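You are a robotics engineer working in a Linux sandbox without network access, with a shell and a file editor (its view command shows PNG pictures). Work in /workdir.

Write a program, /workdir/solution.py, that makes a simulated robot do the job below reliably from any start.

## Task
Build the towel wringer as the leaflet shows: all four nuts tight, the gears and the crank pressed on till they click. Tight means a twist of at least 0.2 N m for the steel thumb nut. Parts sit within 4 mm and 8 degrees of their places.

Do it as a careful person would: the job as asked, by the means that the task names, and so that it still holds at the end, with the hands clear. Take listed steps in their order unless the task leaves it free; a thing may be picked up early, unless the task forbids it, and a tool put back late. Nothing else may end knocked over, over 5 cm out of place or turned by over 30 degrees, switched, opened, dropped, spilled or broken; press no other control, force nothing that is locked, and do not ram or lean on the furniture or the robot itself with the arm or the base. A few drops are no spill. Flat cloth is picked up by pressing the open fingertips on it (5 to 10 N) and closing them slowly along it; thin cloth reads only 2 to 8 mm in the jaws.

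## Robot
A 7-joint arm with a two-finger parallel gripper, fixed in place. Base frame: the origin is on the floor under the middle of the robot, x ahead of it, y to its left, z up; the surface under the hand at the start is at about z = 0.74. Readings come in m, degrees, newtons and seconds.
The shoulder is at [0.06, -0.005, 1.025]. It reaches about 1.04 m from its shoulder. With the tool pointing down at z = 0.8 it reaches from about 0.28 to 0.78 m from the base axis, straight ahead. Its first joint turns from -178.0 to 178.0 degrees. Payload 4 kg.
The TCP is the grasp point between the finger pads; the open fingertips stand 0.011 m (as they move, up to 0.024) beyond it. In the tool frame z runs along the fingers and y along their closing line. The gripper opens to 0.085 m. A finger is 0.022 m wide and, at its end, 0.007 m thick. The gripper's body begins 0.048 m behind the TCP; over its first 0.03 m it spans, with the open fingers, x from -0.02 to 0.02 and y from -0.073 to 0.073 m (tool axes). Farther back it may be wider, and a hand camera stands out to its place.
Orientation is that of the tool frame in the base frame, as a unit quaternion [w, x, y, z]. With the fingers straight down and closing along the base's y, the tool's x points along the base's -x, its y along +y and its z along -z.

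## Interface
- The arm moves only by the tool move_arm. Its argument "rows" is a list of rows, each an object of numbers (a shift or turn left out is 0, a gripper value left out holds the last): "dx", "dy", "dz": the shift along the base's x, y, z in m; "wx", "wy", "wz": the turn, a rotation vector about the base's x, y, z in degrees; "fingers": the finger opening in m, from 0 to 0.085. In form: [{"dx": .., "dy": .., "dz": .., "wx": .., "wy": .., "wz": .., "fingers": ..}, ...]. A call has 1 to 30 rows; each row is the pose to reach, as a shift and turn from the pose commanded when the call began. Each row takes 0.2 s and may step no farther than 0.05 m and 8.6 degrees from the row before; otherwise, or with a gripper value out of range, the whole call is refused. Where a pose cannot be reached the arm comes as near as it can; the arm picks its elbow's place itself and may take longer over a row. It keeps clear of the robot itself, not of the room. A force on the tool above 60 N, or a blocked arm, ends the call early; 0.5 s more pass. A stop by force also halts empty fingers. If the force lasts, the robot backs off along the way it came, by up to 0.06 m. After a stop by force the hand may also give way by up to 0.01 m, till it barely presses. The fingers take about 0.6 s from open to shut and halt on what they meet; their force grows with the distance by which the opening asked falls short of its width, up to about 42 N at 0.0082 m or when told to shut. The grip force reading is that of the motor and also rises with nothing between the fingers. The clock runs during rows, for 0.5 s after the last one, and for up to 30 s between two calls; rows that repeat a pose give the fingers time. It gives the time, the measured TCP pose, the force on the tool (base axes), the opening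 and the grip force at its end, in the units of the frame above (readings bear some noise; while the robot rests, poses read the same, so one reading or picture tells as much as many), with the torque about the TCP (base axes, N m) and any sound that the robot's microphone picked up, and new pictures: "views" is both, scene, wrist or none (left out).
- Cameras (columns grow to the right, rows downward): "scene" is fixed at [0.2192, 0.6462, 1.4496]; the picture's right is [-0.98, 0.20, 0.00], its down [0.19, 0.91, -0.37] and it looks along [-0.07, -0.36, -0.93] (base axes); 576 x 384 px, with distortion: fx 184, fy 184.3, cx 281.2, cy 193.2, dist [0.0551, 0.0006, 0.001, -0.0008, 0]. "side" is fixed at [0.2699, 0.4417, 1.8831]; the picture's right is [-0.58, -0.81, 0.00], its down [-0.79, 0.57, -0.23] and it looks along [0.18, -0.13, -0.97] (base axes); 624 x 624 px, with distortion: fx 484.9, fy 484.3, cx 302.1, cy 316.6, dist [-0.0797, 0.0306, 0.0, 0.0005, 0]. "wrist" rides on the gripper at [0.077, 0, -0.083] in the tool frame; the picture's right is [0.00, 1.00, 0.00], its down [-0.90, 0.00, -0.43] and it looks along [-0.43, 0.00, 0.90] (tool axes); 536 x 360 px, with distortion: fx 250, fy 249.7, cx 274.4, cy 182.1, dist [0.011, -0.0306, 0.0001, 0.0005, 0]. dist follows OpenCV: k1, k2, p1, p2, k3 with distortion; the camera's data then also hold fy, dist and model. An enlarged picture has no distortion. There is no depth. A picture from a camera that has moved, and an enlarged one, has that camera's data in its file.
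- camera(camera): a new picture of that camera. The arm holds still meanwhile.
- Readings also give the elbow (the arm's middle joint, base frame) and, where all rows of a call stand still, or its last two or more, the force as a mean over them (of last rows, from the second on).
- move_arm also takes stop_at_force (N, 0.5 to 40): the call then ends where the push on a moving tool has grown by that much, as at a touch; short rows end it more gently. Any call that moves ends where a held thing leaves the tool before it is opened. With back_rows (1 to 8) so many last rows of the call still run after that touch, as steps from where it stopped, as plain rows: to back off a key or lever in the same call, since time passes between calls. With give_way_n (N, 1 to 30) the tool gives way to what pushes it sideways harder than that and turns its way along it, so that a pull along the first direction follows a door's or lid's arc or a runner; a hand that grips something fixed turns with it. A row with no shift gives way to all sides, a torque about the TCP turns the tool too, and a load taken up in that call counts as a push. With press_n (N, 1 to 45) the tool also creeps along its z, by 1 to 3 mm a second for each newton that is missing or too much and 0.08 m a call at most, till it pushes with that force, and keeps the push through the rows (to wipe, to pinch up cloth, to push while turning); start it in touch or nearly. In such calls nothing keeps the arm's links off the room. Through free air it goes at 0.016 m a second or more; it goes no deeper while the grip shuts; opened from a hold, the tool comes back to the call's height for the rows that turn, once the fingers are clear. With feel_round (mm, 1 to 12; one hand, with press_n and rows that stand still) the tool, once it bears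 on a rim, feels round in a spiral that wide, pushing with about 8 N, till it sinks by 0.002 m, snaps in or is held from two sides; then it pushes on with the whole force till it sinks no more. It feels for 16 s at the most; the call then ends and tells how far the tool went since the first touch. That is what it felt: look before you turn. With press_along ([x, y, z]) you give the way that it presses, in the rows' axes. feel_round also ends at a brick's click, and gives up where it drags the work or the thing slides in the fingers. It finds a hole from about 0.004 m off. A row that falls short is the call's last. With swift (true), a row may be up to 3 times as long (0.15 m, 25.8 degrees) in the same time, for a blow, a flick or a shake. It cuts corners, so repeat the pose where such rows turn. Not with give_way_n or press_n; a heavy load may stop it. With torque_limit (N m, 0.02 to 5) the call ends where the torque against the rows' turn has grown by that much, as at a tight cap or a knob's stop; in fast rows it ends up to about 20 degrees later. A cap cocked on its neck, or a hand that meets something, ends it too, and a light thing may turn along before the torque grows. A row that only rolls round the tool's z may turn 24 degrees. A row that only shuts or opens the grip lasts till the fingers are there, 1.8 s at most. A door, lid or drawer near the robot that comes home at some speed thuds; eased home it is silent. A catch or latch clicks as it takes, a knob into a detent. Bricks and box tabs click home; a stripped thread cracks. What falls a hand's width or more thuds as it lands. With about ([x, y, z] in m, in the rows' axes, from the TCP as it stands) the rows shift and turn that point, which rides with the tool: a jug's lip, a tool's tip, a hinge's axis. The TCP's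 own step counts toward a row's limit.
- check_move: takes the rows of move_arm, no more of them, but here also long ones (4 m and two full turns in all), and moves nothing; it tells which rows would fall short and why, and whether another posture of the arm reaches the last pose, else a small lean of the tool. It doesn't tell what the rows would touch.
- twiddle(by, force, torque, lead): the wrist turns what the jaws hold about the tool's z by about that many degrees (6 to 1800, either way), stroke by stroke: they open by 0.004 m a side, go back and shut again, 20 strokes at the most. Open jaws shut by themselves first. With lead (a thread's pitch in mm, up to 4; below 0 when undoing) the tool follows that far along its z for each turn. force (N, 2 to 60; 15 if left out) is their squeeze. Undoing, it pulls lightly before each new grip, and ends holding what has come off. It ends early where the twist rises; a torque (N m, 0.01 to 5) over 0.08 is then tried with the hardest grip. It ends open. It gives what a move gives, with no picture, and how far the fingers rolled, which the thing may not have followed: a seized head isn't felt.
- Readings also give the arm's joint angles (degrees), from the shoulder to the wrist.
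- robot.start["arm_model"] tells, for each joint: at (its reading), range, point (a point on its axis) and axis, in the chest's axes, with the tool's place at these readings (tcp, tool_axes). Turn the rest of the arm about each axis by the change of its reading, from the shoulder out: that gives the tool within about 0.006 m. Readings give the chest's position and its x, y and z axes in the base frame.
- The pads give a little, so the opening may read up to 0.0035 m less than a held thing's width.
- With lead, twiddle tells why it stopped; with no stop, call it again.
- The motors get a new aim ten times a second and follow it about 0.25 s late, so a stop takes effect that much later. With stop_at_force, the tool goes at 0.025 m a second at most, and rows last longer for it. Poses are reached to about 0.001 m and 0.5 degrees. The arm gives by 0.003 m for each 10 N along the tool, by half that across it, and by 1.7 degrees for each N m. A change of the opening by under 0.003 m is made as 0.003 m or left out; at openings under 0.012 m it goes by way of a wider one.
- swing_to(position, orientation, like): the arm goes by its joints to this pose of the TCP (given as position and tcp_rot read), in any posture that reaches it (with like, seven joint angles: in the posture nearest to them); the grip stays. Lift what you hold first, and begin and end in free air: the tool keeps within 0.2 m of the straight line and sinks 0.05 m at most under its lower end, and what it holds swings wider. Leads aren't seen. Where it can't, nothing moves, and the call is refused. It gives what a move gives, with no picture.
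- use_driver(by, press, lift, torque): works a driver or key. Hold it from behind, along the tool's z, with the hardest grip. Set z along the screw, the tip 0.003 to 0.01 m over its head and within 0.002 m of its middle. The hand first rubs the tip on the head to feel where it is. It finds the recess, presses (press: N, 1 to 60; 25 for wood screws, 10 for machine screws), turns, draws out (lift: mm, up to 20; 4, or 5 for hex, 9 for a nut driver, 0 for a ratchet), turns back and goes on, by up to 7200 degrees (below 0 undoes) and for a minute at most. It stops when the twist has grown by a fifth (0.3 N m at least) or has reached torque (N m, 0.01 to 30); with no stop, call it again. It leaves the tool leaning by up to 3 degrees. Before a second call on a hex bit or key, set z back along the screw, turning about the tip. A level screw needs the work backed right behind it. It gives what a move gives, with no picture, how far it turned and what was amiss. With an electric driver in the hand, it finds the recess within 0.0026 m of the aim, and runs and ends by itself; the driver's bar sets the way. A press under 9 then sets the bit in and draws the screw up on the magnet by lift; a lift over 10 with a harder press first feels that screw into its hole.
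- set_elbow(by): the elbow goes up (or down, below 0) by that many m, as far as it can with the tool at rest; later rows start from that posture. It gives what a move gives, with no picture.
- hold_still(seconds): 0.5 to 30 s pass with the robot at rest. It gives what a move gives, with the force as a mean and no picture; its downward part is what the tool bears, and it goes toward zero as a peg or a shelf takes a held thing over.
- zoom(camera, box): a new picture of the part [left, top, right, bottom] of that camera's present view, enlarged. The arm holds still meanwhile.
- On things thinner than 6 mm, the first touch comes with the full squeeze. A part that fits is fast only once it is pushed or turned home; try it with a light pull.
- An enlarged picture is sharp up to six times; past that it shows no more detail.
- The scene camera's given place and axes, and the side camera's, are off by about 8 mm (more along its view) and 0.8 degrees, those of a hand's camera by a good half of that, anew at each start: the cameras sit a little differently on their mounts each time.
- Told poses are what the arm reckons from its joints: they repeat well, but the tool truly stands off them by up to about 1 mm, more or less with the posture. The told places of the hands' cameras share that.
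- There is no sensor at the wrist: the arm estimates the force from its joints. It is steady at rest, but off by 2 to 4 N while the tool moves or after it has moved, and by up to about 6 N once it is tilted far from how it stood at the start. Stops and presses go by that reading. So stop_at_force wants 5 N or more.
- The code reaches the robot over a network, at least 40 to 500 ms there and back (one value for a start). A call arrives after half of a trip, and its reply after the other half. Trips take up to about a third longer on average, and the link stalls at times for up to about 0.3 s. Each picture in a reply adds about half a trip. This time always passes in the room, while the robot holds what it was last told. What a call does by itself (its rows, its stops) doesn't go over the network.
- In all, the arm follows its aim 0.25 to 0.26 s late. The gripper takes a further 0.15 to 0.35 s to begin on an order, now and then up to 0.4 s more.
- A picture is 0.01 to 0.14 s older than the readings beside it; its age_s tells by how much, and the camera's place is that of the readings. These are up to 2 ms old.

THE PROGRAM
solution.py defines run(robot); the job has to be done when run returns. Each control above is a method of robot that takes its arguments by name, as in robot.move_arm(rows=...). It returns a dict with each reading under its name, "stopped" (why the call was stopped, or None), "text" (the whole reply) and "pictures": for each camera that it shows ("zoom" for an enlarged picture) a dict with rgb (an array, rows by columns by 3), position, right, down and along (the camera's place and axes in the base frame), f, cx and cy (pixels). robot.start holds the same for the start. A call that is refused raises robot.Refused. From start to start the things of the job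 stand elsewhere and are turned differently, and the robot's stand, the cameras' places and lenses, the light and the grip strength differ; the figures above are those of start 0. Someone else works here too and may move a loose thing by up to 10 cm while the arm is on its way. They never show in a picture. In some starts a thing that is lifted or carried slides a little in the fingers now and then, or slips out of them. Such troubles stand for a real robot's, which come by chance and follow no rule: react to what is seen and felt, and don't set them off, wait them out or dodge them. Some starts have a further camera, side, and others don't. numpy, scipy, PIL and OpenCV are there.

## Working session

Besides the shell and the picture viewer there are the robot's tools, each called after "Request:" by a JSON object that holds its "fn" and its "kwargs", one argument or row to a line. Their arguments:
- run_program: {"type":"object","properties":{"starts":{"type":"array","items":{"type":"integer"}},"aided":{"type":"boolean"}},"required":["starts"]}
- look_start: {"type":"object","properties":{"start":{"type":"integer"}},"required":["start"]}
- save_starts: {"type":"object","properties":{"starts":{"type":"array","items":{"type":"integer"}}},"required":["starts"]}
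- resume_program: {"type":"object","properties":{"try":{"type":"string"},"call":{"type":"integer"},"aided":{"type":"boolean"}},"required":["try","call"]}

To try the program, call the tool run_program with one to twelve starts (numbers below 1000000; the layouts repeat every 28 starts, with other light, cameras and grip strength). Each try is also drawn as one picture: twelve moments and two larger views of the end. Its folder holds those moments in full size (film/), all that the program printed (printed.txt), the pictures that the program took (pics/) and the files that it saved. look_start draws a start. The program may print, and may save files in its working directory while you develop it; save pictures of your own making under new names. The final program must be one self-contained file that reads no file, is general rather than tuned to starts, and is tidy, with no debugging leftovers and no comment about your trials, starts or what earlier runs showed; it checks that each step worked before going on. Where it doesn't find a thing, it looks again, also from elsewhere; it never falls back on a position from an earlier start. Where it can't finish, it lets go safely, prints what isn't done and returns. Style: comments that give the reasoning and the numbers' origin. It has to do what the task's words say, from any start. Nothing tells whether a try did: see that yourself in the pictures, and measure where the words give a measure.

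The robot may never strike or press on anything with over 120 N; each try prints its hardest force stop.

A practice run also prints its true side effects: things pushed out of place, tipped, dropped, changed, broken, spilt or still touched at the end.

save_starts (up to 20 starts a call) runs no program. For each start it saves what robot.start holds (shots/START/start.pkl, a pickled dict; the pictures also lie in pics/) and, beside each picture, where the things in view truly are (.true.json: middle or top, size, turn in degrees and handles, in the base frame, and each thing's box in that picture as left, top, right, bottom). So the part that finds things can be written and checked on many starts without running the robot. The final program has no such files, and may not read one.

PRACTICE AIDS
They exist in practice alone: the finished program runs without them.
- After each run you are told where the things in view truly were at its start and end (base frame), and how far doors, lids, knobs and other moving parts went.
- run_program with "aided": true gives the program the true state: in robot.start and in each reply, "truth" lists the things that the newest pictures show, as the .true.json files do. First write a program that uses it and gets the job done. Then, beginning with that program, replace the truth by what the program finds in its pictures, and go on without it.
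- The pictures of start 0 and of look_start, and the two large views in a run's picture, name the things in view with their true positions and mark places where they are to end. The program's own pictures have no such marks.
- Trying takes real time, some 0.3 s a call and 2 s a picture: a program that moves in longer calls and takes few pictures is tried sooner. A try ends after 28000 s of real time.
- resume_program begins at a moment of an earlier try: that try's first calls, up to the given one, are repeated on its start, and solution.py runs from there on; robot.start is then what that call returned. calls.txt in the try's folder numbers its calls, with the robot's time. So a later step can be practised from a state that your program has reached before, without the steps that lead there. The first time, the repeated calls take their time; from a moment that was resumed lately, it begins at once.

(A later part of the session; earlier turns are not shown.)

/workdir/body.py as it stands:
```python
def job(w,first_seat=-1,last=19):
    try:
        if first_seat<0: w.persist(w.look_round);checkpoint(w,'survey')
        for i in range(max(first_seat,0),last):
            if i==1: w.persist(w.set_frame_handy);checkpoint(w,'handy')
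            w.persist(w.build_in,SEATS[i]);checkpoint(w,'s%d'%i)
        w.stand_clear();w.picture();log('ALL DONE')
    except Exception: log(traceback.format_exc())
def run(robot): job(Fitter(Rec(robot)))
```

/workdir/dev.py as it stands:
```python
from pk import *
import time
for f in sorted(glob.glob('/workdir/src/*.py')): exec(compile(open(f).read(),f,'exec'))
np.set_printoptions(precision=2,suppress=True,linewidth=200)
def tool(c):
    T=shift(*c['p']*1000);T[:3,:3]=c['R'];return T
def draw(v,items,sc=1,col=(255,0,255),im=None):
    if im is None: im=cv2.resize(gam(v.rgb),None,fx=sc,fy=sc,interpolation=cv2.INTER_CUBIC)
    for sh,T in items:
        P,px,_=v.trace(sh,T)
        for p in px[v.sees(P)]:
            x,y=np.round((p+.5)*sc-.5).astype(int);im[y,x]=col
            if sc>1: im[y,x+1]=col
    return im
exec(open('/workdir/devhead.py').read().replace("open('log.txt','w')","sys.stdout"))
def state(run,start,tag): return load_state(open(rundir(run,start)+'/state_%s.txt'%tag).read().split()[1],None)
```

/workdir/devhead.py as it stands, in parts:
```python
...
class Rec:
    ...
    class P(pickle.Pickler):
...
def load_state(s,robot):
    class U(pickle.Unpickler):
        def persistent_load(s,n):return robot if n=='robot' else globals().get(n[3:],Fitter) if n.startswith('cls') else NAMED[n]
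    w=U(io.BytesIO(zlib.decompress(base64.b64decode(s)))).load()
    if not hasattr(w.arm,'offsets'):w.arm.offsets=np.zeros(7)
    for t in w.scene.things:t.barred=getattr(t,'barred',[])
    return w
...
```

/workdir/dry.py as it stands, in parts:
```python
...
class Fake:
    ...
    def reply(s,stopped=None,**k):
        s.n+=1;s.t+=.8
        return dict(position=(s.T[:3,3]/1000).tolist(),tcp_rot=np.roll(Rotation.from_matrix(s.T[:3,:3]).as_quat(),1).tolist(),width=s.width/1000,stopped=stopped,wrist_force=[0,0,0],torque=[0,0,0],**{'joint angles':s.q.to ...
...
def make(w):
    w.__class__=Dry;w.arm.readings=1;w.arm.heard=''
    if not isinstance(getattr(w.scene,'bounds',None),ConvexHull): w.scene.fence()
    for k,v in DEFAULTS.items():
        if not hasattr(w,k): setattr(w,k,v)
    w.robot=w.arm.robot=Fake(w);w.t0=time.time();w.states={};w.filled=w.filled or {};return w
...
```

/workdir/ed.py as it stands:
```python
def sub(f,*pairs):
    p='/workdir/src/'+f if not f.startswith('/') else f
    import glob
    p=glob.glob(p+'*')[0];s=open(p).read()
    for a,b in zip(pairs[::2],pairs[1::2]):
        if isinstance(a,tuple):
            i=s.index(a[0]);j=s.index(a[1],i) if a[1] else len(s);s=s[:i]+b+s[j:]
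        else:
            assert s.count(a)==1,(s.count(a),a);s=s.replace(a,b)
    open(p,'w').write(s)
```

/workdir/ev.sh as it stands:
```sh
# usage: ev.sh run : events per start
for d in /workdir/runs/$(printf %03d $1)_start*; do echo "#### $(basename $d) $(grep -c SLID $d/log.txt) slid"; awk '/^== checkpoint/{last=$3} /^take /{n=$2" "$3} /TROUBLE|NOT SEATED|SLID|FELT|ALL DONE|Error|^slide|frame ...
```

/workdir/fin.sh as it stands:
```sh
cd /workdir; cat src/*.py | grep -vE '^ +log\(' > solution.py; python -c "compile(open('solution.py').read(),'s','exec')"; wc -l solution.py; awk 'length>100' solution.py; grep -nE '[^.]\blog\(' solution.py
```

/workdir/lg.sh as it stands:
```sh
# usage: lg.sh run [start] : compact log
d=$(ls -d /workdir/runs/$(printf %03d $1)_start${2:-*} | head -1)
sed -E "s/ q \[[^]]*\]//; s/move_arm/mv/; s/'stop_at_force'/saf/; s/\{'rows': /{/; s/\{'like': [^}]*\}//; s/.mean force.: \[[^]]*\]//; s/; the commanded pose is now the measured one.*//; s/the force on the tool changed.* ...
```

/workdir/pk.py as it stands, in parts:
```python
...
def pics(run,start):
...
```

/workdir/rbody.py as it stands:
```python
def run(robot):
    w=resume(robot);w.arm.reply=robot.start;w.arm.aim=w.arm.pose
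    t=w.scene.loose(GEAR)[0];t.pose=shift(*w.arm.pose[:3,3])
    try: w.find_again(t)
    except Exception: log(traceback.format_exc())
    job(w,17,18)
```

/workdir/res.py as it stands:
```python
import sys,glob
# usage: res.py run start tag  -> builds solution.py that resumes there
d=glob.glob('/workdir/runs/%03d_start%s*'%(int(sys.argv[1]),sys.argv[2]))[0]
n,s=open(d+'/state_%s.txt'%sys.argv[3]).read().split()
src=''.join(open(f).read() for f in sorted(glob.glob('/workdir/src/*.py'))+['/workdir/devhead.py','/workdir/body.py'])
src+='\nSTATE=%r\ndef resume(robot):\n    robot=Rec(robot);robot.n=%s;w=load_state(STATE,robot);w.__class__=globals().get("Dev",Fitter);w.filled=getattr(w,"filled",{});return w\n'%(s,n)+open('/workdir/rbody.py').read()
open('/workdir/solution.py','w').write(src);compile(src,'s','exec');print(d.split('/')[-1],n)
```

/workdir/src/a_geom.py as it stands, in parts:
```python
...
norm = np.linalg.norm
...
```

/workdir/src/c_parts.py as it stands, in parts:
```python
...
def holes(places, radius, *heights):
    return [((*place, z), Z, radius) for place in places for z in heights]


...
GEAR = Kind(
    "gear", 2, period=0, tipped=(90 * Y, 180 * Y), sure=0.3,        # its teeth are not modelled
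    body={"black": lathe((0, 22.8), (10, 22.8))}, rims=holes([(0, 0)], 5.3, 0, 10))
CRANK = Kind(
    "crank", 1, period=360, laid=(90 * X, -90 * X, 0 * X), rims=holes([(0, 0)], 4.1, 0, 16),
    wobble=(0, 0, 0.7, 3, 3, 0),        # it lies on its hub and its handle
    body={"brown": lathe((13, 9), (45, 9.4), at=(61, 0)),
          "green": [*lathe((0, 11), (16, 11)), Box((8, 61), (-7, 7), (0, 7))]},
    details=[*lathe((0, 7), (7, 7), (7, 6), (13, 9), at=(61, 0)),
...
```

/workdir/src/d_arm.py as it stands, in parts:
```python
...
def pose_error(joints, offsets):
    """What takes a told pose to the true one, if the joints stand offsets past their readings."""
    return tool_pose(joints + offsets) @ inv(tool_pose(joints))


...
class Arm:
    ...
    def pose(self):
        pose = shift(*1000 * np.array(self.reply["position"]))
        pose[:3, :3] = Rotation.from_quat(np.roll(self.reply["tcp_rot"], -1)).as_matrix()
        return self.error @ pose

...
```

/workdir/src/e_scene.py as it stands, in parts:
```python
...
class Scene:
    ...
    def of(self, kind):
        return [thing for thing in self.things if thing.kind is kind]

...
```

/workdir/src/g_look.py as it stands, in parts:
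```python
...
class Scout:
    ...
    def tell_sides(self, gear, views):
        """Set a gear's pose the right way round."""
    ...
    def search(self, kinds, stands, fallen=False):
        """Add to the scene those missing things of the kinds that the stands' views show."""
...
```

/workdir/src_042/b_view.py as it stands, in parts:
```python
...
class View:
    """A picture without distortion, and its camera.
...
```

```bash
cd /workdir; python - <<'EOF'
from ed import sub
sub('c_','''rims=holes([(0, 0)], 5.3, 0, 10))
''','''rims=holes([(0, 0)], 5.3, 0, 10))
GEAR.rests[1][2, 3] = 21.5      # on its edge, it stands lower than the tips of its teeth suggest
''')
sub('d_','''        self.heard = ""
''','''        self.clicked = False            # whether a click has been heard since this was last reset
''','''        self.heard += str(self.reply.get("heard", ""))
''','''        self.clicked |= any(word in str(self.reply.get("heard")) for word in ("snap", "click"))
''')
sub('i_','''            if height < end + 3.5:
''','''            if height < end + 3.5 or arm.clicked and seat.kind in PRESS_FITS:
''','''            if "snap" in self.arm.heard or "click" in self.arm.heard:''','''            if self.arm.clicked:''',
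'''out, arm.heard = frame.pose[:3, :3] @ seat.out, ""''','''out, arm.clicked = frame.pose[:3, :3] @ seat.out, False''',
'''            if seat.kind in (GEAR, CRANK):''','''            if seat.kind in PRESS_FITS:''',
'''well inside the last joint's range
''','''well inside the last joint's range
PRESS_FITS = (GEAR, CRANK)
''')
EOF
sed -i "s/w.arm.heard=''/w.arm.clicked=False/" dry.py; sed -i "s/    if not hasattr(w.arm,'offsets'):w.arm.offsets=np.zeros(7)/&\n    w.arm.clicked=False/" devhead.py
grep -h "heard" runs/04[24]*/log.txt | sed -E "s/.*heard': //" | sort | uniq -c; W=220 sh lg.sh 44 116 | sed -n 1340,1420p
```

```text
     21 'snap', 'stopped in row 3': 'it sank and bears again, or is held from two sides; the commanded pose is now the measured one'}
     41 'snap'}
      1 'thud', 'stopped in row 10': 'the held thing left the tool; the commanded pose is now the measured one'}
      1 'thud', 'stopped in row 12': 'the held thing left the tool; the commanded pose is now the measured one'}
      7 'thud'}
      1 'thud, thud, thud'}
close_up crank [ 222.58 -587.74 750.99] [ 0.23 0.12 -0.01] [-0.2 0.08 0.14] 0.66 0.68
 #857 mv {3, saf: 15} t 1993.0 [ 258.9 -510.1 799.9] F [1.1, 1.9, 1.1] w 32.0 0.0 
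 #858 mv {10, saf: 7} t 1995.6 [ 242.9 -516.8 769.2] F [-0.2, 2.1, 0.0] w 32.0 0.0 
feel [-15.49 -6.29 -30.75] left -0.4
 #859 zoom pic 227
close_up crank [ 222.97 -587.64 751.46] [0.39 0.1 0.47] [ 0.22 0.28 -0.23] 0.66 0.41
 #860 mv {1} t 1997.3 [ 243.2 -516.8 769.5] F [-0.2, 2.1, 0.1] w 18.9 31.8 {}
gripped crank 18.9 [ 0.61 0.1 -1.11]
 #861 mv {5, saf: 20} t 1998.9 [ 243.4 -516.5 778. ] F [0.8, 1.9, -0.9] w 18.9 31.9 
feel [0. 0. 8.] left -0.7
 #862 mv {4, saf: 15} t 2000.9 [ 243.6 -516.9 807.9] F [1.4, 3.2, -2.8] w 18.9 31.3 
 #863 zoom pic 228
hold [-0.3 -0.3 -0.1] [ 0.3 0. -0. ] 0.67 [-0. -0.2 2.7] [ 0.1 -9.7 0. ] 0.38
route 1 100.0
 #864 mv {3} t 2003.0 [ 244.2 -516.2 839.5] F [0.0, 2.3, 0.6] w 18.9 31.9 
 #865 swing_to REFUSED it found no way there; nothing moved
 #866 mv {30} t 2009.9 [ 213.1 -518.8 839.9] F [0.6, 2.5, -1.3] w 18.9 31.6 
 #867 mv {30} t 2016.5 [ 226.7 -525.7 845.1] F [-0.3, 1.9, 0.2] w 18.9 31.4 
 #868 mv {26} t 2022.3 [ 267.2 -519.7 840.4] F [0.7, 1.6, 0.2] w 18.9 32.3 
 #869 mv {3, saf: 15} t 2024.3 [ 267. -520.5 810.4] F [0.9, 3.0, 0.2] w 18.9 31.8 
 #870 mv {3, saf: 15} t 2025.9 [ 266.9 -520.1 790.7] F [0.3, 1.7, 0.1] w 18.9 31.9 
 #871 mv {8, saf: 7} t 2028.1 [ 266.4 -520.1 781.6] F [-0.6, 3.0, 4.8] w 18.9 31.7 
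feel [ -0. -0. -10.5] left 1.3
 #872 mv {1} t 2029.3 [ 266.8 -520.2 780.4] F [0.4, 1.4, 0.4] w 27.1 0.0 {}
 #873 mv {4, saf: 15} t 2031.7 [ 266.7 -520.4 820.2] F [2.7, 2.7, -0.1] w 27.1 0.0 
 #874 zoom pic 229
close_up crank [ 202.52 -509.98 740.27] [-0.98 -0.38 0.1 ] [-0.24 0.35 0.04] 0.67 0.60
take crank 2.0 [ 229.16 -523.33 768.16] [-1.46 0. 28.38] [ 0.26 0. -0.97] 14.0 0
 #875 mv {1} t 2033.2 [ 266.8 -520.4 820.1] F [2.7, 2.6, 0.0] w 36.3 0.2 {}
route 1 130.00000000000023
 #876 mv {4} t 2034.7 [ 267.2 -519.7 869.7] F [0.1, 1.7, 0.3] w 36.3 0.2 
 #877 swing_to t 2037.4 [ 198.8 -468.7 802.4] F [0.5, 4.4, 0.4] w 36.3 0.0 
 #878 swing_to t 2040.1 [ 266. -520.2 870.1] F [-0.3, 3.5, 0.6] w 36.3 0.1 
 #879 swing_to t 2046.5 [ 140.5 -436.1 817.6] F [1.3, 0.3, -0.6] w 36.3 0.0 
 #880 swing_to t 2052.8 [ 188.7 -502.7 870. ] F [1.6, 0.3, -0.1] w 36.3 0.1 
 #881 mv {5, saf: 15} t 2055.5 [ 189.6 -502.7 822.3] F [1.4, 1.8, 0.7] w 36.3 0.0 
 #882 zoom pic 230
close_up crank [ 202.33 -509.73 740.34] [-0.19 0.25 0.07] [ 0.74 -0.31 0.39] 0.76 0.89
 #883 mv {3, saf: 15} t 2057.3 [ 193.3 -506.5 802.6] F [1.7, 1.1, 0.6] w 36.3 0.1 
 #884 mv {10, saf: 7} t 2060.0 [ 201.6 -509.2 768.9] F [1.5, 2.4, -0.3] w 36.3 0.1 
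feel [ 8.08 -3.76 -33.85] left 0.1
 #885 zoom pic 231
close_up crank [ 201.93 -510. 740.4 ] [-0.4 -0.27 0.06] [ 0.14 -0.08 0.14] 0.75 0.72
 #886 mv {1} t 2061.6 [ 201.5 -509.2 769.1] F [1.6, 2.6, -0.1] w 22.1 31.9 {}
gripped crank 22.1 [-0.3 1.09 0.11]
 #887 mv {5, saf: 20} t 2063.2 [ 201.2 -510.1 776.9] F [1.1, 2.2, -1.5] w 22.1 31.4 
feel [0. 0. 8.] left -0.1
 #888 mv {4, saf: 15} t 2065.3 [ 200.8 -510. 807.1] F [0.1, -0.2, -0.4] w 22.1 32.0 
 #889 zoom pic 232
hold [ 0.3 0.3 -0.1] [ 0.1 -0.3 0.5] 0.75 [ 0.2 0.2 -0.3] [-0. -6.5 0.2] 0.41
route 1 129.9999999999999
 #890 mv {5} t 2067.5 [ 201.1 -510. 870.5] F [2.2, 1.1, -0.9] w 22.1 31.8 
 #891 swing_to t 2071.0 [ 292. -365.6 824.4] F [1.4, 2.5, -1.1] w 21.6 31.4 
 #892 swing_to t 2074.1 [ 374. -335. 869.6] F [4.3, 4.7, 0.4] w 21.6 31.8 
 #893 mv {5, saf: 15} t 2076.7 [ 374.2 -334.8 824.3] F [3.1, 2.4, 0.3] w 21.6 31.7 
 #894 mv {3, saf: 15} t 2078.2 [ 391.5 -329. 824.9] F [2.0, 2.0, 0.3] w 21.6 31.8 
 #895 zoom pic 233
hold [0.2 0. 0.6] [-0.1 -0. 0. ] 0.21 [-0.2 0. 0.3] [-0.2 -5. -0. ] 0.23
TROUBLE it does not sit in the fingers as it should
 #896 mv {1} t 2079.9 [ 391.4 -329.2 824.8] F [2.0, 2.1, 0.3] w 21.6 32.2 {}
route 1 130.0000000000001
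 #897 mv {4} t 2081.4 [ 371.3 -314.1 870. ] F [4.2, 1.0, 0.4] w 21.6 32.0 
 #898 swing_to t 2084.6 [ 289. -352.3 822.1] F [1.7, 2.6, -0.9] w 21.6 31.9 
 #899 swing_to t 2087.9 [ 201.7 -508.8 870.3] F [0.8, 3.4, 0.1] w 21.6 31.9 
 #900 mv {6, saf: 15} t 2091.6 [ 201.6 -509.3 798.7] F [2.4, -0.4, -1.2] w 21.6 31.3 
 #901 mv {3, saf: 15} t 2093.2 [ 201.6 -508.9 778.5] F [1.1, -0.5, -1.6] w 21.6 31.4 
 #902 mv {8, saf: 7} t 2095.4 [ 201. -509.3 768.9] F [1.6, 1.1, 1.0] w 21.6 31.9 
feel [ -0. -0. -10.5] left 0.6
 #903 mv {1} t 2096.6 [ 201.3 -509.1 767.8] F [1.7, 1.6, -1.1] w 30.8 0.1 {}
 #904 mv {4, saf: 15} t 2099.0 [ 201.2 -509.6 808.6] F [2.4, -0.6, -1.2] w 30.8 0.0 
 #905 zoom pic 234
close_up crank [ 201.34 -509.93 740.48] [-1.18 0.05 0.22] [-1.34 1.5 -5.66] 0.55 0.80
take crank 2.0 [ 227.29 -525.23 768.03] [-1.46 0. 28.38] [ 0.26 0. -0.97] 14.0 0
 #906 mv {1} t 2100.5 [ 201.1 -509.6 808.5] F [2.4, -0.5, -1.2] w 35.7 0.1 {}
 #907 mv {3, saf: 15} t 2102.1 [ 191. -500. 822.7] F [0.9, 2.2, -0.8] w 35.7 0.2 
 #908 zoom pic 235
close_up crank [ 202.04 -509.1 740.4 ] [ 0.7 0.83 -0.08] [ 1.96 -2.02 -1.01] 0.74 0.87
 #909 mv {3, saf: 15} t 2103.9 [ 193.3 -505. 802.3] F [2.1, 1.9, 0.5] w 35.7 0.0 
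 #910 mv {10, saf: 7} t 2106.5 [ 200.6 -509.3 768.3] F [1.7, 3.1, 0.1] w 35.7 0.1 
feel [ 7.59 -4.72 -33.84] left -0.4
 #911 zoom pic 236
```

```bash
cd /workdir; python res.py 44 120 s16; sh ev.sh 44 | grep -A8 start120 | cut -c1-150
```

```text
044_start120 807
#### 044_start120 4 slid
  859 >s12 (thumb nut) SLID
  930 >s13 (thumb nut) #565 move_arm LEFT THE TOOL
  932 >s13 (thumb nut) TROUBLE a LEFT THE TOOL
  1135 >s14 (thumb nut) TROUBLE it was no longer where it had been seen
  1318 >s16 (gear 2.3) #821 swing_to LEFT THE TOOL THUD
  1319 >s16 (gear 2.3) TROUBLE a LEFT THE TOOL
  1383 >s16 (gear 2.5) SLID
  1398 >s16 (gear 2.5) FELT to 2.9
```

```bash
cd /workdir; sed -i 's/job(w,17,18)/job(w,17,19)/' rbody.py; python res.py 44 120 s16
```

```text
044_start120 807
```

Request:
{"fn": "resume_program", "kwargs": {
  "try": "044_start120",
  "call": 823,
  "aided": true
}}

```text
start 120: the program ran to its end; ended at 2307 s after 122 calls; force stops 0; side effects: none; picture: runs/046_start120/film.png
truly, at the start (base frame, m): wringer frame middle [0.583, 0.232, 0.841], turned -90.0 degrees; drip pan middle [0.32, 0.301, 0.751], turned 83.0 degrees; bearing block middle [0.505, -0.008, 0.753], turned -30.0 degrees; pressure saddle middle [0.461, 0.108, 0.752], turned -125.0 degrees; coil spring middle [0.499, -0.08, 0.753], turned -110.0 degrees; bearing block middle [0.63, -0.244, 0.753], turned -103.0 degrees; pressure saddle middle [0.387, -0.059, 0.752], turned 144.0 degrees; coil spring middle [0.312, 0.132, 0.753], turned -93.0 degrees; lower roller middle [0.379, 0.546, 0.768], turned -178.0 degrees; upper roller middle [0.459, 0.557, 0.768], turned -179.0 degrees; feed board middle [0.574, 0.578, 0.762], turned -66.0 degrees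; feed board middle [0.644, 0.609, 0.762], turned -66.0 degrees; bridge middle [0.642, -0.051, 0.762], turned -102.0 degrees; steel thumb nut middle [0.453, 0.309, 0.747], turned -158.0 degrees; steel thumb nut middle [0.33, -0.124, 0.747], turned 50.0 degrees; steel thumb nut middle [0.428, -0.219, 0.747], turned -161.0 degrees
truly, at the end (base frame, m): wringer frame middle [0.583, 0.232, 0.841], turned -90.0 degrees; drip pan middle [0.582, 0.233, 0.763], turned -90.0 degrees; bearing block middle [0.582, 0.333, 0.818], turned -90.0 degrees; pressure saddle middle [0.583, 0.332, 0.89], turned -90.0 degrees; coil spring middle [0.584, 0.132, 0.905], turned -58.0 degrees; bearing block middle [0.584, 0.133, 0.818], turned -90.0 degrees; pressure saddle middle [0.584, 0.132, 0.89], turned 90.0 degrees; coil spring middle [0.582, 0.333, 0.905], turned 48.0 degrees; lower roller middle [0.583, 0.218, 0.823], turned -179.0 degrees; upper roller middle [0.584, 0.228, 0.866], turned -180.0 degrees; feed board middle [0.65, 0.233, 0.839], turned -90.0 degrees; feed board middle [0.517, 0.232, 0.839], turned -89.0 degrees; bridge middle [0.582, 0.231, 0.924], turned -89.0 degrees; steel thumb nut middle [0.554, 0.332, 0.935], turned 162.0 degrees; steel thumb nut middle [0.61, 0.332, 0.935], turned 73.0 degrees; steel thumb nut middle [0.556, 0.132, 0.935], turned -166.0 degrees
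```

```bash
cd /workdir; W=170 sh lg.sh 46 120 | grep -vE "^ #[0-9]+ (mv|swing_to|zoom|camera)|^route" ; grep snap runs/046*/log.txt | cut -c1-120
```

```text
candidate gear 0.67 [337.84 56.51 745.24]
close_up gear [336.98 56.09 750.24] [-0.86 -0.41 -0. ] [-0. 0. -0.] 0.52 0.97
close_up gear [337.04 56.14 750.24] [ 0.06 0.05 -0. ] [-0. 0. -0.] 0.54 0.96
lie [0.54 0.54 0.54 0.54 0.54 0.54 0.54 0.54] 0.485676471709859 [ -0. 0. -1. 750.24]
chamfer 0.305893102764023
stopover [456.8 -50.72 761.74]
take gear 4.0 [337.04 56.15 745.24] [ 0. -11.82 -14.82] [0. 0.71 0.71] 14.0 0
close_up gear [338.3 55.85 750.24] [ 1.26 -0.3 -0. ] [ 0. -0. 0.02] 0.53 0.74
feel [-24.37 4.29 -24.75] left 0.2
close_up gear [339.62 54.91 750.24] [ 1.32 -0.94 -0. ] [-0. -0. 0.01] 0.59 0.64
gripped gear 41.6 [ 1.08 0.84 -0.38]
feel [0. 0. 8.] left 0.0
hold [-0.5 0.1 -0.5] [-0.1 0.2 0.1] 0.57 [-0.3 -0.1 0.9] [-0.1 5.6 0. ] 0.55
feel [ -0. -0. -10.5] left 1.8
close_up gear [458.93 -50.92 761.74] [ 2.13 -0.2 -0. ] [-0. 0. -0.34] 0.49 0.93
take gear 2.1 [458.21 -55.87 761.74] [ 0. -7.58 20.58] [ 0. 0.71 -0.71] 14.0 0
close_up gear [458.93 -53.5 761.74] [ 0. -2.58 -0. ] [ 0. -0. 0.25] 0.54 0.85
feel [ 3.48 24.5 -24.75] left -0.2
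close_up gear [459.22 -51.34 761.74] [ 0.28 2.16 -0. ] [ 0. -0. -0.24] 0.49 0.77
gripped gear 42.5 [-1.56 0.04 1.45]
feel [0. 0. 8.] left -0.3
hold [ 0. -0.1 0. ] [ 0. 0. -0.] 0.56 [ 0.4 -0.1 -0.4] [ 0. -5.8 -0. ] 0.51
hold [0. 0.1 0. ] [-0. 0. 0.] 0.46 [ 0.2 0.1 -0.5] [-0. -7.4 0. ] 0.43
frame [-0.2 -0.91] [-0.05] 0.56 123
hold [0.4 0.1 0.4] [ 0. -0. -0.] 0.49 [0.1 0.1 0. ] [ 0. -5.6 -0. ] 0.45
frame [ 0.01 -0.32] [-0.03] 0.55 109
feel [-0.06 8.95 -0. ] left 1.5
feel [-0.03 4.08 -0. ] left 0.2
feel [-0.03 3.65 -0. ] left 0.8
slid to -0.8 of -1.5
close_up gear [584.05 118.12 866.29] [ 0.36 0.71 -0.45] [0.07 0. 0.01] 0.30 0.38
== checkpoint s17 call 860 real 141
stopover [411.1 -75.86 751.24]
take crank 4.1 [422.69 191.97 750.81] [61. 23.22 30. ] [ 0. -1. -0.] 14.0 0
close_up crank [447.06 224.67 751.81] [ 0.29 -0.25 0.23] [ 0.74 0.34 -0.28] 0.63 0.85
feel [ -0.69 1.63 -34.96] left -0.3
gripped crank 18.5 [-0.33 -0.09 -0.24]
feel [0. 0. 8.] left 0.1
hold [0.4 0.1 0. ] [-0.2 0.2 0.2] 0.60 [-1. -0. 4.2] [ 0. -25.2 -0.2] 0.39
feel [ -0. -0. -10.5] left 0.4
close_up crank [411.16 -75.74 751.65] [0.06 0.12 0.41] [-2.57 1.71 -0.1 ] 0.63 0.97
stopover [ 423.33 -109.89 740.24]
take crank 5.3 [451.29 -83.14 750.78] [61. 20.11 41.61] [ 0. -0.87 -0.5 ] 14.0 0
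close_up crank [411.53 -76.61 750.88] [ 0.37 -0.88 -0.77] [ 0.38 -0.44 0.46] 0.74 0.87
feel [-10.29 13.44 -30.63] left -0.2
close_up crank [411.41 -76.64 751.06] [-0.12 -0.03 0.18] [ 0.07 -0.04 -0.01] 0.72 0.63
gripped crank 18.700000000000003 [-0.33 0.31 -0.17]
feel [0. 0. 8.] left -0.0
hold [-0.2 -0.1 -0.1] [ 0. -0.1 -0.5] 0.73 [ 0.2 -0.2 3.3] [ 0.1 -15.9 0.1] 0.38
feel [ -0. -0. -10.5] left 0.8
close_up crank [ 423.32 -109.6 740.44] [-0. 0.29 0.2 ] [-0.03 0.38 0.25] 0.78 0.67
take crank 2.9 [ 436.18 -136.45 768.37] [-1.46 0. 28.38] [ 0.26 0. -0.97] 14.0 0
close_up crank [ 423.05 -110.1 740.56] [-0.27 -0.5 0.11] [ 0.09 -0.33 0.32] 0.79 0.92
feel [ 3.88 -8.14 -33.82] left -0.6
close_up crank [ 423.18 -110.01 740.71] [0.13 0.09 0.16] [ 0.01 0.2 -0.13] 0.74 0.83
gripped crank 22.0 [-0.25 -0.35 -0.56]
feel [0. 0. 8.] left 0.4
hold [-0.1 -0.3 0. ] [-0.2 -0. -0.3] 0.79 [-0. -0.4 6. ] [ 0. 0.5 -0.1] 0.47
hold [ 0.1 -0.1 0.5] [ 0.3 0.1 -0.1] 0.73 [-0. -0.1 7.8] [ 0. 9.9 -0. ] 0.42
frame [-0.02 0.8 ] [0.01] 0.54 240
hold [ 0.2 -0.3 0.8] [ 0.3 0.1 -0.2] 0.70 [-0.1 -0.4 7.8] [0.1 9.4 0. ] 0.41
frame [0.29 0.45] [0.] 0.57 246
feel [-0.07 9.07 -0. ] left 0.6
feel [-0.05 7.08 -0. ] left 0.0
feel [-0.03 4.39 -0. ] left 1.3
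slid to -0.2 of -1.5
close_up crank [583.37 104.24 822.14] [-0.68 0.08 -0.6 ] [-0.3 0.11 0.21] 0.82 0.77
== checkpoint s18 call 925 real 242
ALL DONE
  #857 move_arm {'rows': 10, 'press_n': 10, 'press_along': [-0.01, 1.0, -0.0]} t 2145.4 [584.3  96.9 874.8] F [2.4, -10.
  #921 move_arm {'rows': 6, 'stop_at_force': 7} t 2292.9 [583.7  76.8 824.4] F [2.3, -5.0, -0.4] w 22.0 28.1 q [-24, 71,
```

```bash
cd /workdir; cat > t.py <<'EOF'
exec(open('dev.py').read())
import re
log=lambda *a:print(' ',*['%.2f'%x for x in a[1:]],end='')
for d in sorted(glob.glob('runs/04[2-4]_start*')):
    run,st=int(d[5:8]),int(d.split('start')[1])
    if len(glob.glob(d+'/pics/*png'))<50 or not os.path.exists(d+'/state_survey.txt'): continue
    w=state(run,st,'survey');P=pics(run,st);L=open(d+'/log.txt').read().split('== checkpoint survey')[0].split('\n')
    print(run,st,end=':')
    for k,l in enumerate(L):
        if l.startswith('close_up gear'):
            i=int(L[k-1].split()[-1]);c=P[i];c['rgb']=c['rgb'];v=View(c,w.white,w.mount,pose_error(c['q'],w.arm.offsets));v.hand=[]
            at=np.array(re.search(r'\[([^]]*)\]',l).group(1).split(),float)
            g=[t for t in w.scene.of(GEAR) if norm(t.pose[:3,3]-at)<3]
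            if g: w.tell_sides(g[0],[v])
    print()
EOF
python t.py
```

```text
42 100:  0.06  0.06
42 102:  0.06  0.09
42 103:  0.06  0.07
42 104:  0.06  0.08
42 105:  0.06  0.06
42 106:  0.06  0.04
42 107:  0.06  0.06
42 110:  0.06  0.06
42 111:  0.05  0.04
42 87:  0.09  0.06
42 98:  0.05  0.06
42 99:  0.06  0.05
44 112:  0.03  0.08
44 113:  0.06  0.07
44 114:  0.06  0.08
44 115:  0.09  0.06
44 116:  0.07  0.08
44 117:  0.04  0.05
44 118:  0.05  0.05
44 119:  0.06  0.04
44 120:  0.08  0.07
44 121:  0.06  0.06
44 122:  0.06  0.06
44 131:  0.05  0.03
```

```bash
cd /workdir; python - <<'EOF'
from ed import sub
sub('i_','''        for left in range(5, -1, -1):''','''        for left in range(7, -1, -1):''',
'''    except Trouble as trouble:
        print(f"Gave up''','''    except Exception as trouble:        # whatever it was, the hand still has to let go safely
        print(f"Gave up''')
EOF
sh fin.sh; rm -rf src_046; cp -r src src_046
```

```text
2370 solution.py
191:# Each material's log(red / green) and log(blue / green), less those of the grey table, and the
```

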